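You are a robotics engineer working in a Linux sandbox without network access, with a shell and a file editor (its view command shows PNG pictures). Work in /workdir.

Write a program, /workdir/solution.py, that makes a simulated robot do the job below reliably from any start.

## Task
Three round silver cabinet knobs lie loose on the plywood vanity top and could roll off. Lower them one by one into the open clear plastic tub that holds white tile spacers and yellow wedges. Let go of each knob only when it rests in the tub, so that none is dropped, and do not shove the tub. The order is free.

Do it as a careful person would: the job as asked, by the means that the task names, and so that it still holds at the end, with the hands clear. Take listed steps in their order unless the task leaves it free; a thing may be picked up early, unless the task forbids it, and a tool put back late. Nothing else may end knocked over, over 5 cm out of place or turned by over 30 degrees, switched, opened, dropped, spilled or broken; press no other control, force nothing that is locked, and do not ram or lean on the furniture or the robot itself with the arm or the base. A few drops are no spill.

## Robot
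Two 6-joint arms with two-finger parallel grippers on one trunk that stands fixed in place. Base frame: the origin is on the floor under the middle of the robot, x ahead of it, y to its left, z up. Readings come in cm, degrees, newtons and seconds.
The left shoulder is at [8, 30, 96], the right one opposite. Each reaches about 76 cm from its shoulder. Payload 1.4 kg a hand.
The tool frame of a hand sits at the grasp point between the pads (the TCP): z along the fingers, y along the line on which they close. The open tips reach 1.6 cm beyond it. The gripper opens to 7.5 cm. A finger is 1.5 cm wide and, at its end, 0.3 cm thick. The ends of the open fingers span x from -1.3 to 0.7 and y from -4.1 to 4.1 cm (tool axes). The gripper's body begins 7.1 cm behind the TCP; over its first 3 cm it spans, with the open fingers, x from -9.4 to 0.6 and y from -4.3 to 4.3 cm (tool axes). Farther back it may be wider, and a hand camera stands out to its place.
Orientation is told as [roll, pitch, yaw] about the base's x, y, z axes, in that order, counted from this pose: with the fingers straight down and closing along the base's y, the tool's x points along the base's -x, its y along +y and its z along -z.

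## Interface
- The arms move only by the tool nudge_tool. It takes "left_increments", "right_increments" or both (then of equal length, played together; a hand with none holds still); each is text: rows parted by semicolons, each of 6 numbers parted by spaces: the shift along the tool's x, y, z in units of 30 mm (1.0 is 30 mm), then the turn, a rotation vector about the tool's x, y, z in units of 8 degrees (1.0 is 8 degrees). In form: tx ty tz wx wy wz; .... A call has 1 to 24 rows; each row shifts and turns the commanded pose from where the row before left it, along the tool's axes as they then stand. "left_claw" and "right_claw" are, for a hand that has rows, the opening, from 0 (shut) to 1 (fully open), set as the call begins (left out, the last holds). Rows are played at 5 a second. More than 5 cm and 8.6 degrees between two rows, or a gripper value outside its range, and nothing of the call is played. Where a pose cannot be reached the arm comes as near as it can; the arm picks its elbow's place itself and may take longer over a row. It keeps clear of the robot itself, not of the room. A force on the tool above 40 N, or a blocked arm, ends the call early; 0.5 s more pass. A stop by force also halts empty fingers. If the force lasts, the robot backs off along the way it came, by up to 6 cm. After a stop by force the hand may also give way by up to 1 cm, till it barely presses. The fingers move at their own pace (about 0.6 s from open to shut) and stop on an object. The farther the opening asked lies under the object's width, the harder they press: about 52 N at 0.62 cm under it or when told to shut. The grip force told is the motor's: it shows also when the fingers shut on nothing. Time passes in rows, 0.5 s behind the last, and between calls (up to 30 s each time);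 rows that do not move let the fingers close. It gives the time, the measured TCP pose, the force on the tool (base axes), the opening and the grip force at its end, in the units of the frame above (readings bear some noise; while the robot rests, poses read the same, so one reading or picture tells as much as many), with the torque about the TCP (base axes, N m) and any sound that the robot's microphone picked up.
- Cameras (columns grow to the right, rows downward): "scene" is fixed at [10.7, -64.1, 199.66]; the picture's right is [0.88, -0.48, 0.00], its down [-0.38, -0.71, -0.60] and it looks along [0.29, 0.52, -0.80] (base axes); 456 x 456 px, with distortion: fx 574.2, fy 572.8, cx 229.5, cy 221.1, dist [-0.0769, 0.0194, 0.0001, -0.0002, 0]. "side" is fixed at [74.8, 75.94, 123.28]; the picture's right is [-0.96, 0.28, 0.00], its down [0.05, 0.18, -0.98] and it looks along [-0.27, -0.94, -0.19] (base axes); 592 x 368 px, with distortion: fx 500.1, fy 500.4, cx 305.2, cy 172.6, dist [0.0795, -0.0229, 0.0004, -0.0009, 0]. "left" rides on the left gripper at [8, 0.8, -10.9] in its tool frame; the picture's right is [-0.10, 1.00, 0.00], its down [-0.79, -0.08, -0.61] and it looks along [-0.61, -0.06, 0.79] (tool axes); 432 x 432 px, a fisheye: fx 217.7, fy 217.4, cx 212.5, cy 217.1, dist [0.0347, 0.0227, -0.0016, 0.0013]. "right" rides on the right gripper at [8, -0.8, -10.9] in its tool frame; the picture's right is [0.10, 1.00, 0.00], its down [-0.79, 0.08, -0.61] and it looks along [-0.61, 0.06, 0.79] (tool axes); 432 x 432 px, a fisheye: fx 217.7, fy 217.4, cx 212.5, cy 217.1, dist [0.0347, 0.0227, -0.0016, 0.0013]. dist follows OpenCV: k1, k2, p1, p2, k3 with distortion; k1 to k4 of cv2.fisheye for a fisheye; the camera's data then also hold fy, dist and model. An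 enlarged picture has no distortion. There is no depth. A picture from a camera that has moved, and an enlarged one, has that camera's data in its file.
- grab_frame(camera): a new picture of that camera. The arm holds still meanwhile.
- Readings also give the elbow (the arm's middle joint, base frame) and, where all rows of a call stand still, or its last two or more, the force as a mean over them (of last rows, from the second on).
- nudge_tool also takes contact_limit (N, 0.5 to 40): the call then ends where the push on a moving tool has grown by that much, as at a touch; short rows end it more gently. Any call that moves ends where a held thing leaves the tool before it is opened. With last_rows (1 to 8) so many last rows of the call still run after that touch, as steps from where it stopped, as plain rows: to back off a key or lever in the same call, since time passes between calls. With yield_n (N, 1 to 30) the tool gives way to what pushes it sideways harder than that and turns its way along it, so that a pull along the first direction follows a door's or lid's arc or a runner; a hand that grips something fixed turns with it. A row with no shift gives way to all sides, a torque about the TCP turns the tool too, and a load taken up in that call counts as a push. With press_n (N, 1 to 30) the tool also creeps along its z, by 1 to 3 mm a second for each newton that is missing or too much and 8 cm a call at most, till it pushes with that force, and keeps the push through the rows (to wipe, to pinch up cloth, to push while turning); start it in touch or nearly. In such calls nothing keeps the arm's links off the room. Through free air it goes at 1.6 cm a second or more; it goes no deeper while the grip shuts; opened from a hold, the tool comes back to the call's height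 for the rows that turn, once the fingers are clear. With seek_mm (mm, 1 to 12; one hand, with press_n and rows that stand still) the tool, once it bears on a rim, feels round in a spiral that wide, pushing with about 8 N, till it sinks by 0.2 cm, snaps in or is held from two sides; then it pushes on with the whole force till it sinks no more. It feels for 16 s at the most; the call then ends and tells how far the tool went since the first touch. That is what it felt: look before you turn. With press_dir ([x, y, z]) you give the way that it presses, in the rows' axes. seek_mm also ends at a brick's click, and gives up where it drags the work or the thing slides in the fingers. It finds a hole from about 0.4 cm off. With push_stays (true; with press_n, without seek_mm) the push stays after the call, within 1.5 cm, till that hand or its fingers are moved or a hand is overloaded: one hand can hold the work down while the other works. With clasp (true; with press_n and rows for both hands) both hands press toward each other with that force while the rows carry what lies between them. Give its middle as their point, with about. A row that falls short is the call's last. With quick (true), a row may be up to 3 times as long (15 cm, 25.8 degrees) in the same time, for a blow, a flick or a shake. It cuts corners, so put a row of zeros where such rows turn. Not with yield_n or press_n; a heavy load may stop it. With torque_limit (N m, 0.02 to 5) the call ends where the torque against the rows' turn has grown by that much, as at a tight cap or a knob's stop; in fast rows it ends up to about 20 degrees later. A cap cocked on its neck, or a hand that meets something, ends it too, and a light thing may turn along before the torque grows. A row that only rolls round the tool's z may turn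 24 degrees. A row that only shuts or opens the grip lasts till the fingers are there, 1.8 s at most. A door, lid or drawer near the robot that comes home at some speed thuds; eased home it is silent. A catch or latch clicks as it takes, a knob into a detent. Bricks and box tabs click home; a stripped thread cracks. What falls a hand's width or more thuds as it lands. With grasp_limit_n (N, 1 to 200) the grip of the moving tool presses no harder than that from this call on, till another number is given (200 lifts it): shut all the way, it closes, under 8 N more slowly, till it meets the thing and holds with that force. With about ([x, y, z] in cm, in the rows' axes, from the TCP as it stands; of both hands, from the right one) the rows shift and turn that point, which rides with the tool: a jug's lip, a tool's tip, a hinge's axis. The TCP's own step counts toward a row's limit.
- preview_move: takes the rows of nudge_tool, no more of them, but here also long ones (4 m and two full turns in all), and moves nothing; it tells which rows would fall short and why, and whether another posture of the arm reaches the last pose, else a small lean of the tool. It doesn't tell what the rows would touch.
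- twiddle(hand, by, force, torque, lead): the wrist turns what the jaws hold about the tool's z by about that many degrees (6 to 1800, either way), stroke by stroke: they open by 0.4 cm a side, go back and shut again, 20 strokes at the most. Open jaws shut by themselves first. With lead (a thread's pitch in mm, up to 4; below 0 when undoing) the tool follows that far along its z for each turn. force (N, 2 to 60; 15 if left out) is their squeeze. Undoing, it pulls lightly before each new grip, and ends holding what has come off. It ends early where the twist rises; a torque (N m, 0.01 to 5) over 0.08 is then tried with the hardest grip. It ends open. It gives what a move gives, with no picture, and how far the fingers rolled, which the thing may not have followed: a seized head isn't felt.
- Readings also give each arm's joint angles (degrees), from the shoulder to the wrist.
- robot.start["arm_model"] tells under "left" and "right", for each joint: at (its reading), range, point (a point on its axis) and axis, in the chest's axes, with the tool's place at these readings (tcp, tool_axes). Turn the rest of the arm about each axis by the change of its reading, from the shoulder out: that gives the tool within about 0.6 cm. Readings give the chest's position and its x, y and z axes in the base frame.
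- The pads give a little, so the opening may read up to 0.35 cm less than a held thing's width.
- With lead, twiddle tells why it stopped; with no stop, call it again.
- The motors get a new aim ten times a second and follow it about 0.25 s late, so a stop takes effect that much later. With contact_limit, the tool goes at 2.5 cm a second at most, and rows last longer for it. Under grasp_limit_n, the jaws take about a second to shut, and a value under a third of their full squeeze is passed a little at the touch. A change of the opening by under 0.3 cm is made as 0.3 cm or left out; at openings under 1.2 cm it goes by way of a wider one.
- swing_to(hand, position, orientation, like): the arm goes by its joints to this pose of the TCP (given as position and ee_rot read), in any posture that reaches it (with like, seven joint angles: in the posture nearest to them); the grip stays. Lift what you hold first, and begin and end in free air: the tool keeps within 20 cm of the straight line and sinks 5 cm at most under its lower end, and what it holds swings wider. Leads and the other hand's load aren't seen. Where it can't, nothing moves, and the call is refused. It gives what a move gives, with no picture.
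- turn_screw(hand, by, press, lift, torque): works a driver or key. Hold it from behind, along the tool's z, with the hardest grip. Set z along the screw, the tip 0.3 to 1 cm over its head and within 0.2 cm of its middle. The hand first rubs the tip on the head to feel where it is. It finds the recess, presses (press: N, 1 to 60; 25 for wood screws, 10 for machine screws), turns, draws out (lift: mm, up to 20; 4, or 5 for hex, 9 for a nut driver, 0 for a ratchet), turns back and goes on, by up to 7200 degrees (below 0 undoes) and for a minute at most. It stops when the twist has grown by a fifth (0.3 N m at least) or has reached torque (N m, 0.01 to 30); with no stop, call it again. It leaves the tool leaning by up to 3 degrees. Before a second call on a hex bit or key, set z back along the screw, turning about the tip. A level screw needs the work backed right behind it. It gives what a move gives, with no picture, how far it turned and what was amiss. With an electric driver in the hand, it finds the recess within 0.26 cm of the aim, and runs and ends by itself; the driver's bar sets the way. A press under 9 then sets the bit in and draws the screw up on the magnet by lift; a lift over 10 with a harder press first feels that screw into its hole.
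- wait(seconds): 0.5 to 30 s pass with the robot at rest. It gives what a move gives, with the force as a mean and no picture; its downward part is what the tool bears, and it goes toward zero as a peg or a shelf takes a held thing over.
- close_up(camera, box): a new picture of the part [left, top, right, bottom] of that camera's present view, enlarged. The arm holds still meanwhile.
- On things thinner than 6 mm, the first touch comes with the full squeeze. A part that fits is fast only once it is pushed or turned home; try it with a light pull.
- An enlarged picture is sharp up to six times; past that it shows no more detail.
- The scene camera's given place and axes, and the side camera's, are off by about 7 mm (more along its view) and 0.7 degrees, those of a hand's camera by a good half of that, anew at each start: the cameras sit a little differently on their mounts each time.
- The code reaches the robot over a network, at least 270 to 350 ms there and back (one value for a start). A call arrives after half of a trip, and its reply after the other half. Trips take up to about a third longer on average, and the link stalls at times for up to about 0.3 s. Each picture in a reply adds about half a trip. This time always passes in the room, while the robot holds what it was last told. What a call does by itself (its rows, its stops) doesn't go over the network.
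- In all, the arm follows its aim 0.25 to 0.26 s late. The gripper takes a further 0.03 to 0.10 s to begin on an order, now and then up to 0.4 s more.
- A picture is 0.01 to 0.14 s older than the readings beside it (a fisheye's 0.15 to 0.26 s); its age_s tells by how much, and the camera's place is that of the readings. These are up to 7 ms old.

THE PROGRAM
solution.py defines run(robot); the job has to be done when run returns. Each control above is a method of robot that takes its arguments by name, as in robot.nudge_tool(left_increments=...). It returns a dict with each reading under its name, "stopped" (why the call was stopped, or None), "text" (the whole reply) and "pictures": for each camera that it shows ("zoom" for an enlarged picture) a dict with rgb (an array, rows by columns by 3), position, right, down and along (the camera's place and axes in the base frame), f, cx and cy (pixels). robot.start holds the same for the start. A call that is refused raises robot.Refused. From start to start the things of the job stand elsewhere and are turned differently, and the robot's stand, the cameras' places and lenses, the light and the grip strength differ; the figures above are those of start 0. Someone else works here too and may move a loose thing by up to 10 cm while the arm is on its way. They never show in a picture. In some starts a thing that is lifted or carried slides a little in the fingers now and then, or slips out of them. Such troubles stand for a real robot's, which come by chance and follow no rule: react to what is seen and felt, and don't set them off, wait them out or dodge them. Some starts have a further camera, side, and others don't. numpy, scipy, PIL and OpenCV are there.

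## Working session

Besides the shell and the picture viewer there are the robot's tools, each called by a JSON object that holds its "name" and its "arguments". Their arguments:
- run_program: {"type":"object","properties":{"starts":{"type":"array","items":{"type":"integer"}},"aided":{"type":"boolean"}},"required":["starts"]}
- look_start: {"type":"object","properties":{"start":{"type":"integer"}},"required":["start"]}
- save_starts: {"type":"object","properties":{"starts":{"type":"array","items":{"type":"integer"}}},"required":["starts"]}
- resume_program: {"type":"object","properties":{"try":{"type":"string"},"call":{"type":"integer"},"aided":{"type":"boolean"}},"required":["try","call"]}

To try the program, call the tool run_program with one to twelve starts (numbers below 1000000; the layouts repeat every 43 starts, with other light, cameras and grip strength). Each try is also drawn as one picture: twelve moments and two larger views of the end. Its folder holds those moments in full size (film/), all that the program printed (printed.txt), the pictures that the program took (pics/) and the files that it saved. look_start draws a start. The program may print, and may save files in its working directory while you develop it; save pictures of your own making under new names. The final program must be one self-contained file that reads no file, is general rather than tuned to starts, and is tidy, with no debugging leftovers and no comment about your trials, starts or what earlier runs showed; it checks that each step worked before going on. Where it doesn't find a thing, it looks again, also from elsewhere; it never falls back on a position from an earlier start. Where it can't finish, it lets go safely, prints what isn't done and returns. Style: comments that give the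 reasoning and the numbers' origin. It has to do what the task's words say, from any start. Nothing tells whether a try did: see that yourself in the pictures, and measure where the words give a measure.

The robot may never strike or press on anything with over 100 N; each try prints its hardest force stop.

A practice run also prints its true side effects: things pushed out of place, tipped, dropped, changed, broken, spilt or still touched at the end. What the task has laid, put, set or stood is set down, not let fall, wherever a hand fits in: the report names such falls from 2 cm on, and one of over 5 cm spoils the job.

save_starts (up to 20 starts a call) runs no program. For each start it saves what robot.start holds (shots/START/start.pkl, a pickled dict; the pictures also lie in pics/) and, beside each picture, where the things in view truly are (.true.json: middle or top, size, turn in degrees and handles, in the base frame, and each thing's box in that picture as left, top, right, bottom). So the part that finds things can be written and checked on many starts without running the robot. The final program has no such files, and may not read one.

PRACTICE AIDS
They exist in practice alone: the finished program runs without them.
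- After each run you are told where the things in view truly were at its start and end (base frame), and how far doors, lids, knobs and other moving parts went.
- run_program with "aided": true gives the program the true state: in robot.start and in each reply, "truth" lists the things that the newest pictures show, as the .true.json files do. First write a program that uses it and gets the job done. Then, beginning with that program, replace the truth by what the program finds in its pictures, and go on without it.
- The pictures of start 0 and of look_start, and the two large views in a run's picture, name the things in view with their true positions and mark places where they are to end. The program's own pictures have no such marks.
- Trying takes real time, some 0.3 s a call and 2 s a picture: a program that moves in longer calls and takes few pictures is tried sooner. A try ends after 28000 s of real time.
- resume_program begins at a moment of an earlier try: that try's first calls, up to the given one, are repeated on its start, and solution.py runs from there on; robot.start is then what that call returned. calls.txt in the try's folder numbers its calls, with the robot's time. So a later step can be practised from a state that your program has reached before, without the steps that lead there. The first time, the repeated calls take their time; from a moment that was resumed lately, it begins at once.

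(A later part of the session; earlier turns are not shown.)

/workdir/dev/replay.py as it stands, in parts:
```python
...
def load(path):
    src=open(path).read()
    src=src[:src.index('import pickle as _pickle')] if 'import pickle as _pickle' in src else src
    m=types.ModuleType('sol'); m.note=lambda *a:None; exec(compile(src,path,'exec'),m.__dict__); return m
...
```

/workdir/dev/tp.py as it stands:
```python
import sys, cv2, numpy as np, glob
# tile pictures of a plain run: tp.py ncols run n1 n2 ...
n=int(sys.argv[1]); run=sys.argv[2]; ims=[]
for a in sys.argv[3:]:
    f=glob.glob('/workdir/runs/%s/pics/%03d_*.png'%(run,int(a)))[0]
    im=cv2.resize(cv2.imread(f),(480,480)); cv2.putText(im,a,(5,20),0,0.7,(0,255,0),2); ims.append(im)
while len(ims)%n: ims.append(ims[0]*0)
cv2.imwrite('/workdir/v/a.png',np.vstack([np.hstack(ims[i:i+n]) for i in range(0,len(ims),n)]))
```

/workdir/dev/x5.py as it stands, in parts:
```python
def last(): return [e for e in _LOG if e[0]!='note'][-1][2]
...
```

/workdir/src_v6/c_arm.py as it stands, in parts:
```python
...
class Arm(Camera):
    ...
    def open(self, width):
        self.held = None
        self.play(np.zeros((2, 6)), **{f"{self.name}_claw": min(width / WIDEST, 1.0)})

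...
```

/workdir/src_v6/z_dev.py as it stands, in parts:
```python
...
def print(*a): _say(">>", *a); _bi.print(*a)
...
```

```bash
cd /workdir && PADS=37,121,189 MULTI=1 OMP_NUM_THREADS=1 python dev/picreplay.py 040_start22 "107" 0,0,2,0 2>&1 | cut -c1-260 | grep -v "candidate\|^[0-9]* rim\|^[0-9]* shut\|pick" | sed -n '/^127/,$p'
```

```text
127 held [-0.29  0.02 -0.09] 0.83 0.39 3.04
127 ways <[60.01 18.49 89.6 ] yaw-0 ax[ 0. -0.]> [('left', None, 0.03), ('right', None, -inf), ('left', 4, -0.03), ('right', 0, -inf)]
SPOT [-3.   -2.4   2.98] offset [-0.4  -1.15  0.56]
127 drop [-3.   -2.4   2.98] <[66.86 -1.7  93.13] h-2 t59.5> <[ 66.75  -1.76 100.94] h-0 t65.4> 0.30
132 held [-0.27  0.02 -0.1 ] 0.52 0.39 3.04
   MULTI 133 [-0.6 -5.9 -1.6] 0.33 | [-0.5 -0.5 -0.4] 0.65 | [-0.6 -0.4 -0.5] 0.71 | [-0.6 -0.4 -0.5] 0.71 | [-0.6 -0.4 -0.5] 0.71 | [-0.6 -0.4 -0.5] 0.71 | [-0.5  0.7 -0.6] 0.29
133 tub sight <[64.11  0.05 89.14] yaw107 ax[1.  1.4]> 0.71 <[63.58  0.48 89.6 ] yaw107 ax[0. 0.]> <[ 58.6   -1.95 101.37] h0 t64.9> 1.50
133 learnt [-1.11 -0.97  0.9 ] [ 0.94 -1.73 -0.31]
133 ways <[60.01 18.49 89.6 ] yaw-0 ax[ 0. -0.]> [('left', None, 0.03), ('right', None, -inf), ('left', 4, -0.08), ('right', 0, -inf)]
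SPOT [ 0.75 -3.2   3.05] offset [-1.11 -0.97  0.9 ]
133 drop [ 0.75 -3.2   3.05] <[66.58  2.16 93.26] h18 t62.5> <[ 66.46   2.09 101.01] h19 t69.0> 0.31
   MULTI 136 [ 0.6 -4.  -0.8] 0.24 | [0.  0.  0.1] 0.66 | [0.  0.1 0.1] 0.66 | [0.  0.1 0.1] 0.66 | [0.  0.1 0.1] 0.67 | [-0.5  1.5  0.1] 0.23 | [-0.   3.7 -0.1] 0.26
136 tub sight <[63.52  0.46 89.71] yaw107 ax[ 0.  -0.4]> 0.66 <[63.58  0.48 89.6 ] yaw107 ax[0. 0.]> <[ 66.23   2.03 101.27] h18 t68.5> 0.94
136 learnt [-1.05 -0.89  0.78] [ 1.06 -1.65 -0.58]
136 drop [ 0.75 -3.2   3.05] <[66.57  2.16 93.26] h18 t62.5> <[ 66.46   2.1  101.01] h19 t69.0> 0.32
   MULTI 139 [-0.3 -5.7 -0.5] 0.30 | [-0.  -0.4 -0.1] 0.40 | [0.  0.1 0. ] 0.66 | [0.  0.1 0. ] 0.66 | [0.  0.1 0. ] 0.68 | [0.  0.1 0. ] 0.68 | [-0.1  4.7 -0. ] 0.33
139 tub sight <[63.47  0.5  89.61] yaw107 ax[0.2 0. ]> 0.66 <[63.58  0.48 89.6 ] yaw107 ax[0. 0.]> <[66.7   2.2  98.38] h18 t66.2> 0.00
139 learnt [-0.96 -0.92  0.77] [ 1.07 -1.8  -0.61]
   MULTI 141 [ 0.5 -5.7 -0.2] 0.30 | [-0.5 -2.1 -0.3] 0.34 | [0.  0.1 0. ] 0.65 | [0.  0.1 0. ] 0.65 | [0.  0.1 0. ] 0.65 | [0.  0.1 0. ] 0.65 | [ 1.   3.8 -0.4] 0.32
141 tub sight <[63.5   0.48 89.61] yaw107 ax[ 0.  -0.1]> 0.65 <[63.58  0.48 89.6 ] yaw107 ax[0. 0.]> <[66.48  2.04 96.44] h18 t64.7> 0.00
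141 learnt [-0.88 -0.91  0.76] [ 1.1  -1.8  -0.68]
142 held [-0.27  0.01 -0.1 ] 0.11 0.35 3.04
DESCENDED <[66.49  2.   93.3 ] h18 t62.1> <[66.66  2.07 93.22] yaw-17 ax[-20.9  -6.9]> in tub [ 0.6  -3.07  4.45] stowed [array([-0.08,  0.23,  3.78])] clear [1.12]
156 stowed <[66.66  2.07 93.22] yaw-17 ax[-20.9  -6.9]> <[66.69  2.09 92.68] yaw-0 ax[-1.3 -3.9]> 0.36
156 look None
163 box <[ 53.25 -25.75  89.6 ] yaw90 ax[0. 0.]> 0.88
164 tub scene <[63.59  0.47 89.6 ] yaw108 ax[0. 0.]> 0.71
164 stayed 55.25 0.00
165 ways <[60.01 18.49 89.6 ] yaw-0 ax[ 0. -0.]> [('left', None, -0.04), ('right', None, -inf), ('left', 4, -0.18), ('right', 0, -inf)]
165 task <[60.01 18.49 89.6 ] yaw-0 ax[ 0. -0.]> left None [-3.   -2.4   2.98] 0 68.54
168 sight left <[60.28 19.28 89.22] yaw-0 ax[ 0.2 -1.8]> 0.57 <[60.11 18.61 96.  ] h-12 t46.7>
168 learnt [-0.48 -1.38  0.39] [ 0.96 -0.43 -1.02]
169 sight left <[60.   18.5  89.61] yaw-0 ax[-0.  -0.3]> 0.58 <[59.83 17.99 96.4 ] h-13 t47.1>
173 sight left <[60.01 18.59 89.63] yaw-0 ax[ 0.3 -0.1]> 0.52 <[60.16 18.3  93.  ] h-12 t43.5>
175 sight left <[59.99 18.73 89.63] yaw-0 ax[-0.  -0.3]> 0.43 <[60.22 18.59 91.29] h-12 t41.8>
178 sight left <[60.09 18.67 89.56] yaw-0 ax[-0.2  0.2]> 0.37 <[59.76 18.76 89.71] h-12 t40.1>
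186 sight left <[60.04 18.64 89.67] yaw-0 ax[ 0.1 -0.2]> 0.39 <[60.21 18.7  89.96] h-12 t40.5>
189 sight left <[60.01 18.5  89.55] yaw0 ax[0.1 0.1]> 0.41 <[60.07 18.59 89.7 ] h-13 t40.6>
195 held [-0.24 -0.   -0.13] 0.18 0.41 3.04
SPOT [-3.75 -2.4   3.08] offset [-0.48 -1.38  0.35]
[[-9.  -4.6 -5.9  0.2 -5.7 -4.5 -4.6 -4.6 -3.7 -0.6 -4.6 -9.  -9. ]
 [-9.  -2.3 -3.8  0.1 -4.  -3.3 -3.8 -3.8 -2.8 -0.  -3.  -9.  -9. ]
 [-9.  -2.4 -3.5 -1.6 -3.9 -3.8 -4.7 -4.6 -3.  -1.2 -1.9 -9.  -9. ]
 [-9.  -9.  -9.  -3.9 -5.2 -9.  -9.  -9.  -9.  -2.6 -1.9 -9.  -9. ]
 [-9.  -9.  -9.  -9.  -9.  -9.  -9.  -9.  -9.  -9.  -9.  -9.  -9. ]
 [-9.  -9.  -9.  -9.  -9.  -9.  -9.  -9.  -9.  -9.  -9.  -9.  -9. ]
 [-9.  -9.  -9.  -9.  -9.  -9.  -9.  -9.  -9.  -9.  -9.  -9.  -9. ]
 [-9.  -9.  -9.  -9.  -9.  -9.  -9.  -9.  -9.  -9.  -9.  -9.  -9. ]
 [-9.  -9.  -9.  -9.  -4.8 -5.5 -9.  -9.  -9.  -9.  -9.  -9.  -9. ]
 [-9.  -9.  -9.  -9.  -9.  -9.  -9.  -9.  -9.  -9.  -9.  -9.  -9. ]
 [-9.  -9.  -9.  -9.  -9.  -9.  -9.  -9.  -9.  -9.  -9.  -9.  -9. ]]
195 drop [-3.75 -2.4   3.08] <[67.11 -2.57 93.32] h-57 t64.0> <[ 66.98  -2.52 101.04] h-55 t69.4> 0.16
199 held [-0.19  0.01 -0.19] 0.88 0.44 3.04
   MULTI 200 [ 1.  -2.3  0.8] 0.33 | [-0.2 -2.3  0.4] 0.33 | [-0.6  0.1 -0.1] 0.66 | [-0.6  0.1 -0.1] 0.67 | [-0.6  0.1 -0.1] 0.67 | [ 0.5  2.4 -0. ] 0.27 | [-0.8  2.5 -0.6] 0.32
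200 tub sight <[63.7  -0.1  89.47] yaw107 ax[ 0.8 -0.1]> 0.67 <[63.58  0.48 89.6 ] yaw107 ax[0. 0.]> <[ 62.31   4.08 101.21] h-56 t69.3> 1.50
200 learnt [-0.74 -0.79  0.46] [ 1.03 -1.07 -0.85]
SPOT [-3.   -2.4   2.98] offset [-0.74 -0.79  0.46]
[[-9.  -9.  -6.6 -0.3 -5.9 -4.6 -4.7 -4.7 -3.9 -9.  -4.8 -9.  -9. ]
 [-9.  -2.7 -4.1 -0.1 -4.1 -3.5 -3.8 -3.9 -3.  -0.4 -3.2 -9.  -9. ]
 [-9.  -2.7 -3.9 -1.7 -3.9 -3.8 -4.7 -4.6 -3.1 -2.  -2.3 -9.  -9. ]
 [-9.  -9.  -9.  -3.9 -5.2 -9.  -9.  -9.  -9.  -9.  -2.1 -9.  -9. ]
 [-9.  -9.  -9.  -9.  -9.  -9.  -9.  -9.  -9.  -9.  -9.  -9.  -9. ]
 [-9.  -9.  -9.  -9.  -9.  -9.  -9.  -9.  -9.  -9.  -9.  -9.  -9. ]
 [-9.  -9.  -9.  -9.  -9.  -9.  -9.  -9.  -9.  -9.  -9.  -9.  -9. ]
 [-9.  -9.  -9.  -9.  -9.  -9.  -9.  -9.  -9.  -9.  -9.  -9.  -9. ]
 [-9.  -9.  -9.  -9.  -5.2 -9.  -9.  -9.  -9.  -9.  -9.  -9.  -9. ]
 [-9.  -9.  -9.  -9.  -9.  -9.  -9.  -9.  -9.  -9.  -9.  -9.  -9. ]
 [-9.  -9.  -9.  -9.  -9.  -9.  -9.  -9.  -9.  -9.  -9.  -9.  -9. ]]
200 drop [-3.   -2.4   2.98] <[67.   -1.73 93.17] h-7 t61.0> <[ 66.89  -1.66 100.98] h-8 t67.1> -0.11
   MULTI 204 [ 0.5 -1.6  0.9] 0.14 | [ 0.7 -0.2  0.2] 0.71 | [ 0.7 -0.2  0.2] 0.72 | [ 0.7 -0.2  0.2] 0.72 | [ 0.7 -0.2  0.2] 0.72 | [1.  4.7 0.7] 0.19 | [1.2 5.5 0.9] 0.26
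204 tub sight <[63.61  1.22 89.82] yaw108 ax[-0.  -0.5]> 0.72 <[63.58  0.48 89.6 ] yaw107 ax[0. 0.]> <[ 66.63  -1.67 101.11] h-9 t67.4> 0.91
204 learnt [-0.76 -1.45  0.26] [ 1.2  -1.09 -1.23]
204 drop [-3.   -2.4   2.98] <[67.04 -1.7  93.2 ] h-7 t62.5> <[ 66.93  -1.63 101.01] h-8 t68.6> -0.12
   MULTI 207 [ 0.2 -5.  -1. ] 0.28 | [0. 0. 0.] 0.73 | [0. 0. 0.] 0.74 | [0. 0. 0.] 0.73 | [0. 0. 0.] 0.73 | [0. 0. 0.] 0.73 | [-0.2  4.1  0. ] 0.13
207 tub sight <[63.56  0.49 89.62] yaw107 ax[-0.  -0.1]> 0.73 <[63.58  0.48 89.6 ] yaw108 ax[0. 0.]> <[67.04 -1.59 98.65] h-8 t66.4> 0.00
207 learnt [-0.74 -1.45  0.25] [ 1.22 -1.08 -1.28]
   MULTI 209 [ 0.1 -5.5 -0.2] 0.26 | [-0. -0. -0.] 0.68 | [-0.   0.1 -0. ] 0.73 | [-0.   0.1 -0. ] 0.73 | [-0.   0.1 -0. ] 0.73 | [-0.   0.1 -0. ] 0.73 | [-0.2  4.7  0.1] 0.22
209 tub sight <[63.52  0.43 89.57] yaw107 ax[-0.   0.2]> 0.73 <[63.58  0.48 89.6 ] yaw107 ax[0. 0.]> <[66.97 -1.6  96.77] h-8 t65.0> 0.00
209 learnt [-0.68 -1.42  0.27] [ 1.17 -1.05 -1.17]
210 held [-0.16  0.01 -0.23] 0.27 0.22 3.04
210 held [-0.   -0.04 -0.33] 17.34 0.26 3.04
DESCENDED <[66.96 -1.53 93.01] h-7 t62.0> <[66.7  -1.54 92.77] yaw5 ax[-4.   0.9]> in tub [-2.82 -2.32  4.06] stowed [array([-0.08,  0.23,  3.78]), array([ 0.57, -3.41,  3.97])] clear [0.43]
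Setback: the knob did not come to rest on the wedges.
230 tub scene <[63.65  0.45 89.6 ] yaw107 ax[0. 0.]> 0.60
230 stayed 54.94 0.00
SPOT [-3.    2.4   3.26] offset [-0.68 -1.42  0.27]
[[-9.  -9.  -9.  -0.1 -5.8 -4.5 -4.6 -4.5 -3.5 -0.8 -4.4 -9.  -9. ]
 [-9.  -2.5 -4.  -0.  -4.  -3.4 -3.6 -3.7 -2.7 -0.4 -2.9 -9.  -9. ]
 [-9.  -2.7 -3.6 -1.7 -3.7 -3.7 -4.6 -4.5 -3.2 -1.5 -1.8 -9.  -9. ]
 [-9.  -9.  -9.  -9.  -5.  -9.  -9.  -9.  -9.  -9.  -9.  -9.  -9. ]
 [-9.  -9.  -9.  -9.  -9.  -9.  -9.  -9.  -9.  -9.  -9.  -9.  -9. ]
 [-9.  -9.  -9.  -9.  -9.  -9.  -9.  -9.  -9.  -9.  -9.  -9.  -9. ]
 [-9.  -9.  -9.  -9.  -9.  -9.  -9.  -9.  -9.  -9.  -9.  -9.  -9. ]
 [-9.  -9.  -9.  -9.  -9.  -9.  -9.  -9.  -9.  -9.  -9.  -9.  -9. ]
 [-9.  -9.  -9.  -9.  -5.  -9.  -9.  -9.  -9.  -9.  -9.  -9.  -9. ]
 [-9.  -9.  -9.  -9.  -9.  -9.  -9.  -9.  -9.  -9.  -9.  -9.  -9. ]
 [-9.  -9.  -9.  -9.  -9.  -9.  -9.  -9.  -9.  -9.  -9.  -9.  -9. ]]
230 drop [-3.    2.4   3.26] <[62.3  -3.45 93.3 ] h-77 t65.5> <[ 62.18  -3.4  100.84] h-75 t69.4> -0.41
233 held [-0.4  -0.07  0.37] 1.64 0.33 3.04
   MULTI 234 [-0.  -2.3 -0.1] 0.25 | [-0.6 -2.2  0.1] 0.24 | [-0.6  0.2 -0.2] 0.58 | [-0.6  0.2 -0.2] 0.58 | [-0.5  0.2 -0.2] 0.58 | [ 0.3  2.7 -0.4] 0.21 | [ 0.6  2.5 -0.3] 0.20
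234 tub sight <[63.55 -0.11 89.42] yaw107 ax[0.5 0.1]> 0.58 <[63.58  0.48 89.6 ] yaw107 ax[0. 0.]> <[ 59.77   4.19 100.85] h-74 t69.3> 1.50
234 learnt [-0.73 -0.84  0.43] [ 1.01 -1.1  -0.78]
SPOT [-3.75 -2.4   3.08] offset [-0.73 -0.84  0.43]
[[-9.  -4.  -5.9 -0.  -5.6 -4.3 -4.3 -4.5 -3.7 -9.  -4.6 -9.  -9. ]
 [-9.  -2.7 -4.1  0.2 -4.  -3.2 -3.6 -4.  -3.3 -9.  -3.  -9.  -9. ]
 [-9.  -2.6 -4.1 -1.4 -3.8 -3.8 -4.6 -4.5 -9.  -9.  -9.  -9.  -9. ]
 [-9.  -9.  -9.  -3.6 -5.  -9.  -9.  -9.  -9.  -9.  -9.  -9.  -9. ]
 [-9.  -9.  -9.  -9.  -9.  -9.  -9.  -9.  -9.  -9.  -9.  -9.  -9. ]
 [-9.  -9.  -9.  -9.  -9.  -9.  -9.  -9.  -9.  -9.  -9.  -9.  -9. ]
 [-9.  -9.  -9.  -9.  -9.  -9.  -9.  -9.  -9.  -9.  -9.  -9.  -9. ]
 [-9.  -9.  -9.  -9.  -9.  -9.  -9.  -9.  -9.  -9.  -9.  -9.  -9. ]
 [-9.  -9.  -9.  -9.  -9.  -9.  -9.  -9.  -9.  -9.  -9.  -9.  -9. ]
 [-9.  -9.  -9.  -9.  -9.  -9.  -9.  -9.  -9.  -9.  -9.  -9.  -9. ]
 [-9.  -9.  -9.  -9.  -9.  -9.  -9.  -9.  -9.  -9.  -9.  -9.  -9. ]]
234 drop [-3.75 -2.4   3.08] <[66.48 -2.29 92.98] h-7 t59.5> <[ 66.39  -2.24 100.7 ] h-9 t65.5> -0.02
   MULTI 236 [ 0.1 -2.5  0.6] 0.29 | [ 0.1 -2.5  0.6] 0.30 | [-0.2  0.1 -0. ] 0.54 | [-0.2  0.1 -0. ] 0.59 | [-0.4  0.2 -0.2] 0.51 | [-2.5  2.2 -1.9] 0.26 | [0.5 4.6 1. ] 0.17
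236 tub sight <[63.54  0.27 89.56] yaw108 ax[-0.3  0.5]> 0.59 <[63.58  0.48 89.6 ] yaw107 ax[0. 0.]> <[ 62.04  -2.84 101.02] h-75 t69.5> 1.02
236 learnt [-0.63 -0.7   0.46] [ 1.12 -0.69 -0.94]
236 drop [-3.75 -2.4   3.08] <[66.52 -2.25 92.98] h-7 t59.5> <[ 66.43  -2.19 100.7 ] h-9 t65.5> 0.03
   MULTI 240 [ 1.2 -2.4  1.1] 0.32 | [-1.4 -2.5 -0.8] 0.33 | [ 0.1 -0.1  0.2] 0.63 | [ 0.1 -0.1  0.2] 0.63 | [ 0.1 -0.1  0.2] 0.63 | [ 0.1  2.4 -0.1] 0.24 | [-1.7  2.6 -1.2] 0.23
240 tub sight <[63.61  0.62 89.79] yaw107 ax[-0.2  0.1]> 0.63 <[63.58  0.48 89.6 ] yaw108 ax[0. 0.]> <[61.95 -3.04 98.38] h-65 t62.7> 0.79
240 learnt [-0.64 -0.86  0.27] [ 1.17 -0.58 -1.01]
240 drop [-3.75 -2.4   3.08] <[66.49 -2.28 92.98] h-7 t59.5> <[ 66.41  -2.22 100.7 ] h-9 t65.5> 0.03
   MULTI 242 [-0.1 -2.5 -0.2] 0.29 | [-1.2 -2.6 -0.7] 0.34 | [ 0.1 -0.1 -0. ] 0.60 | [ 0.1 -0.1 -0. ] 0.61 | [ 0.1 -0.1 -0. ] 0.61 | [ 0.3  2.2 -0.1] 0.24 | [-1.9  2.6 -1.2] 0.24
242 tub sight <[63.65  0.64 89.57] yaw107 ax[0.1 0.1]> 0.61 <[63.58  0.48 89.6 ] yaw107 ax[0. 0.]> <[62.11 -3.08 96.45] h-66 t61.6> 1.10
242 learnt [-0.72 -1.03  0.29] [ 1.11 -0.58 -0.9 ]
DESCENDED <[60.1  18.58 90.25] h-13 t41.3> <[60.5  18.41 89.85] yaw-0 ax[16.8 -1.5]> in tub [17.94 -2.62  1.11] stowed [array([-0.08,  0.23,  3.78]), array([ 0.57, -3.41,  3.97])] clear [-0.54]
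Traceback (most recent call last):
  File "/workdir/dev/picreplay.py", line 75, in <module>
    try: job.run()
         ~~~~~~~^^
  File "sol", line 1213, in run
  File "sol", line 1646, in stow
  File "sol", line 1631, in lower_into_tub
  File "sol", line 1579, in sight_tub
  File "sol", line 730, in look
  File "/workdir/dev/picreplay.py", line 40, in take
    p=shot(); self.reading=m.View(p).pose@self.told_mount.inverse(); self.command=self.reading
  File "sol", line 730, in <lambda>
  File "/workdir/dev/picreplay.py", line 34, in grab_frame
    def grab_frame(s,camera): return s.next(camera)
                                     ~~~~~~^^^^^^^^
  File "/workdir/dev/picreplay.py", line 32, in next
    f=queue.pop(0); s.last=int(os.path.basename(f)[:3]); assert f.endswith(name+'.png'),(f,name)
                                                                ~~~~~~~~~~^^^^^^^^^^^^^
AssertionError: ('/workdir/runs/040_start22/pics/243_zoom.png', 'left')
```

```bash
cd /workdir && cat > dev/hr.py <<'EOF'
import pickle,glob,os,numpy as np
np.set_printoptions(precision=2,suppress=True)
n_all=0
for d in sorted(glob.glob('/workdir/runs/0[34]*')):
    if not os.path.exists(d+'/log.pkl'): continue
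    L=pickle.load(open(d+'/log.pkl','rb')); n=0; prev=None
    for i,e in enumerate(L):
        if e[0]!='note': n+=1; last=e; continue
        if e[1]=='held':
            n_all+=1
            if L[i-1][0]=='note' and L[i-1][1]=='held':
                print(os.path.basename(d),n-1,'likely',L[i-1][2][0],'%.1f q%.2f'%tuple(L[i-1][2][1:3]),'| roll',e[2][0],'%.1f q%.2f'%tuple(e[2][1:3]),[(t['centre'],t['tilt']) for t in last[2].get('truth',[]) if 'knob' in t['name'] and t['centre'][2]>91.3])
print(n_all)
EOF
python dev/hr.py; ls runs/040_start20/pics/*.png | tail -5; python dev/tp.py 4 040_start20 $(ls runs/040_start20/pics/*.png | tail -4 | xargs -n1 basename | cut -c1-3)
```

```text
036_start44 186 likely [-0.3   0.03 -0.1 ] 0.2 q0.21 | roll [-0.36  0.08  0.17] 17.8 q0.28 [([65.0, -1.5, 92.8], 10), ([53.5, -0.7, 101.6], 12), ([64.6, 2.7, 93.2], 11)]
036_start47 105 likely [-0.29  0.   -0.06] 0.7 q0.22 | roll [-0.21  0.02  0.14] 19.5 q0.22 [([56.9, -4.7, 93.6], 22), ([46.7, -0.6, 101.8], 8)]
037_start56 111 likely [ 0.63 -0.55 -0.45] 2.1 q0.23 | roll [ 0.38 -0.04 -0.18] 12.2 q0.47 [([65.6, -3.8, 93.9], 7), ([58.6, -4.3, 102.2], 28)]
037_start56 179 likely [-0.1   0.03 -0.28] 1.3 q0.24 | roll [-0.18 -0.49 -1.  ] 13.5 q0.21 [([65.6, -3.8, 93.9], 7), ([62.7, -0.7, 96.9], 3), ([66.4, 1.1, 93.7], 4)]
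037_start87 233 likely [-0.37  0.18  0.07] 0.4 q0.21 | roll [-0.34  0.03  0.6 ] 13.2 q0.48 [([56.6, 27.4, 91.8], 12), ([65.2, -1.9, 92.9], 22), ([65.5, 3.8, 93.2], 99)]
037_start87 280 likely [-0.26 -0.   -0.1 ] 0.4 q0.23 | roll [-0.51 -0.1   0.4 ] 17.4 q0.28 [([60.4, 0.8, 96.8], 3), ([65.2, -1.9, 92.9], 22), ([65.5, 3.8, 93.2], 99)]
037_start91 50 likely [-0.1  -0.02 -0.29] 0.1 q0.21 | roll [-0.61 -0.08  0.11] 14.9 q0.23 [([60.9, 1.5, 97.1], 10)]
039_start130 213 likely [-0.55  0.   -0.84] 0.4 q0.11 | roll [-1.45  0.01 -0.73] 4.9 q0.37 [([62.4, -2.6, 98.2], 84), ([64.2, 0.5, 93.5], 7), ([60.9, 1.4, 93.7], 7)]
405
runs/040_start20/pics/204_zoom.png
runs/040_start20/pics/209_scene.png
runs/040_start20/pics/210_zoom.png
runs/040_start20/pics/211_zoom.png
runs/040_start20/pics/212_zoom.png
```

View /workdir/v/a.png

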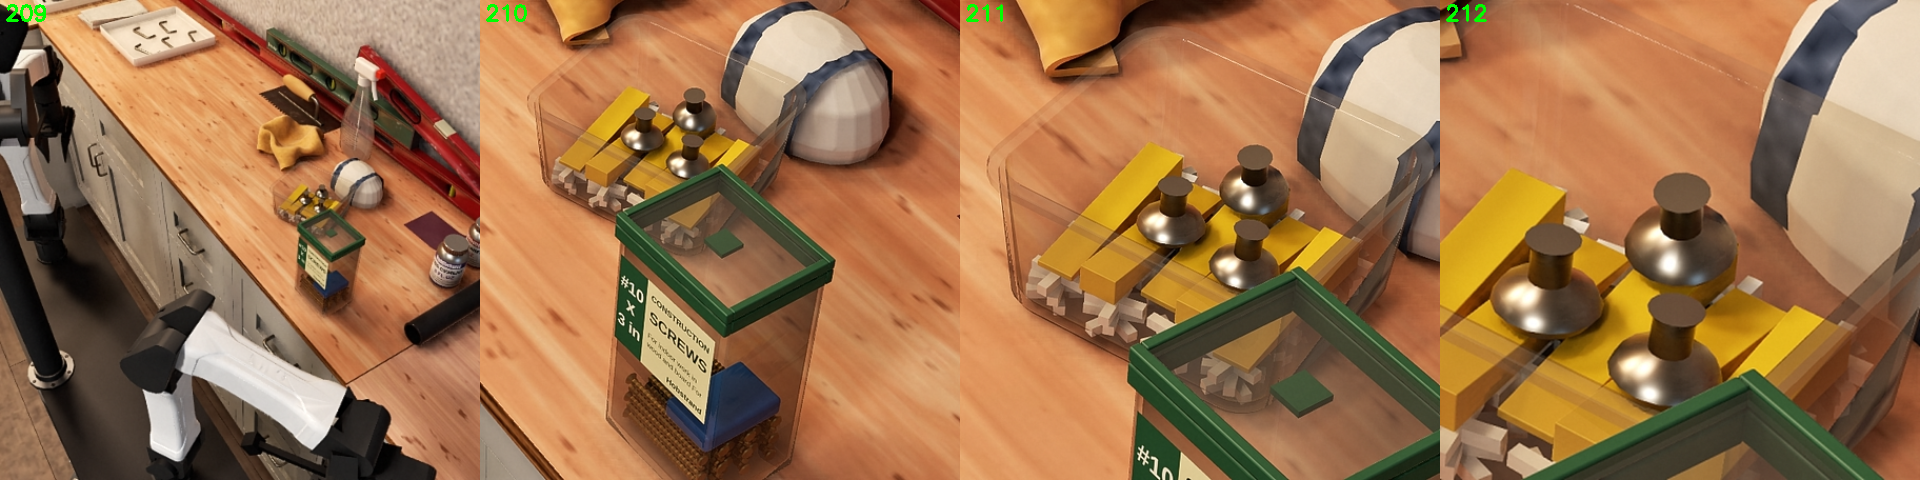

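```bash
cd /workdir; ls; ls src dev runs | head -120; cat mk.sh; wc -l src/*.py
```

```text
dev
final_v6.py
mk.sh
pics
runs
shots
solution.py
src
src_v1
src_v2
src_v3
src_v4
src_v5
src_v6
start0
v
dev:
a1.py
a2.py
a3.py
a4.py
a5.py
a6.py
a7.py
a8.py
a9.py
base0.py
boxes.pkl
cand.py
common.py
dist.py
e1.py
e2.py
e3.py
e30.py
e31.py
e32.py
e33.py
e4.py
e40.py
e41.py
e42.py
e43.py
e44.py
e5.py
e6.py
ed.py
exp_grip.py
exp_run.py
fin.py
g1.py
geo.py
grab_ts.py
hr.py
jl.py
kin.py
lib.py
lib0.py
m1.py
m2.py
m3.py
m4.py
mkexp.py
mktub.py
nb.py
nb2.py
nb3.py
ov.py
p0.py
picreplay.py
pl.sh
probe.py
rel.py
rel2.py
replay.py
sc1.pkl
sc1.py
sc2.py
sc3.py
show.py
sp.py
st.py
t0.py
t1.py
t10.py
t11.py
t12.py
t13.py
t14.py
t15.py
t16.py
t17.py
t18.py
t19.py
t2.py
t20.py
t3.py
t4.py
t5.py
t6.py
t7.py
t8.py
t9.py
t_kin.py
tb1.py
tb2.pkl
tb2.py
tb3.py
tb4.py
tb5.py
td.py
td2.py
td3.py
td4.py
td5.py
tp.py
ts_collect.py
ts_eval.py
ts_var.py
tubset.pkl
u1.py
u2.py
vis0.py
vis1.py
w1.py
wt.py
x1.py
x2.py
x3.py
x4.py
x5.py
x6.py
x7.py
x8.py
x9.py
y1.py
#!/bin/sh
cd /workdir/src
if [ "$1" = final ]; then cat [a-e]_*.py | grep -v '^ *note('; else cat [a-e]_*.py z_dev.py; fi > ../solution.py
python -m pyflakes ../solution.py 2>/dev/null; python -c "import ast;ast.parse(open('/workdir/solution.py').read())"; wc -l ../solution.py
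  159 src/a_head.py
  459 src/b_vision.py
  270 src/c_arm.py
  264 src/d_plan.py
  527 src/e_job.py
   38 src/z_dev.py
 1717 total
```

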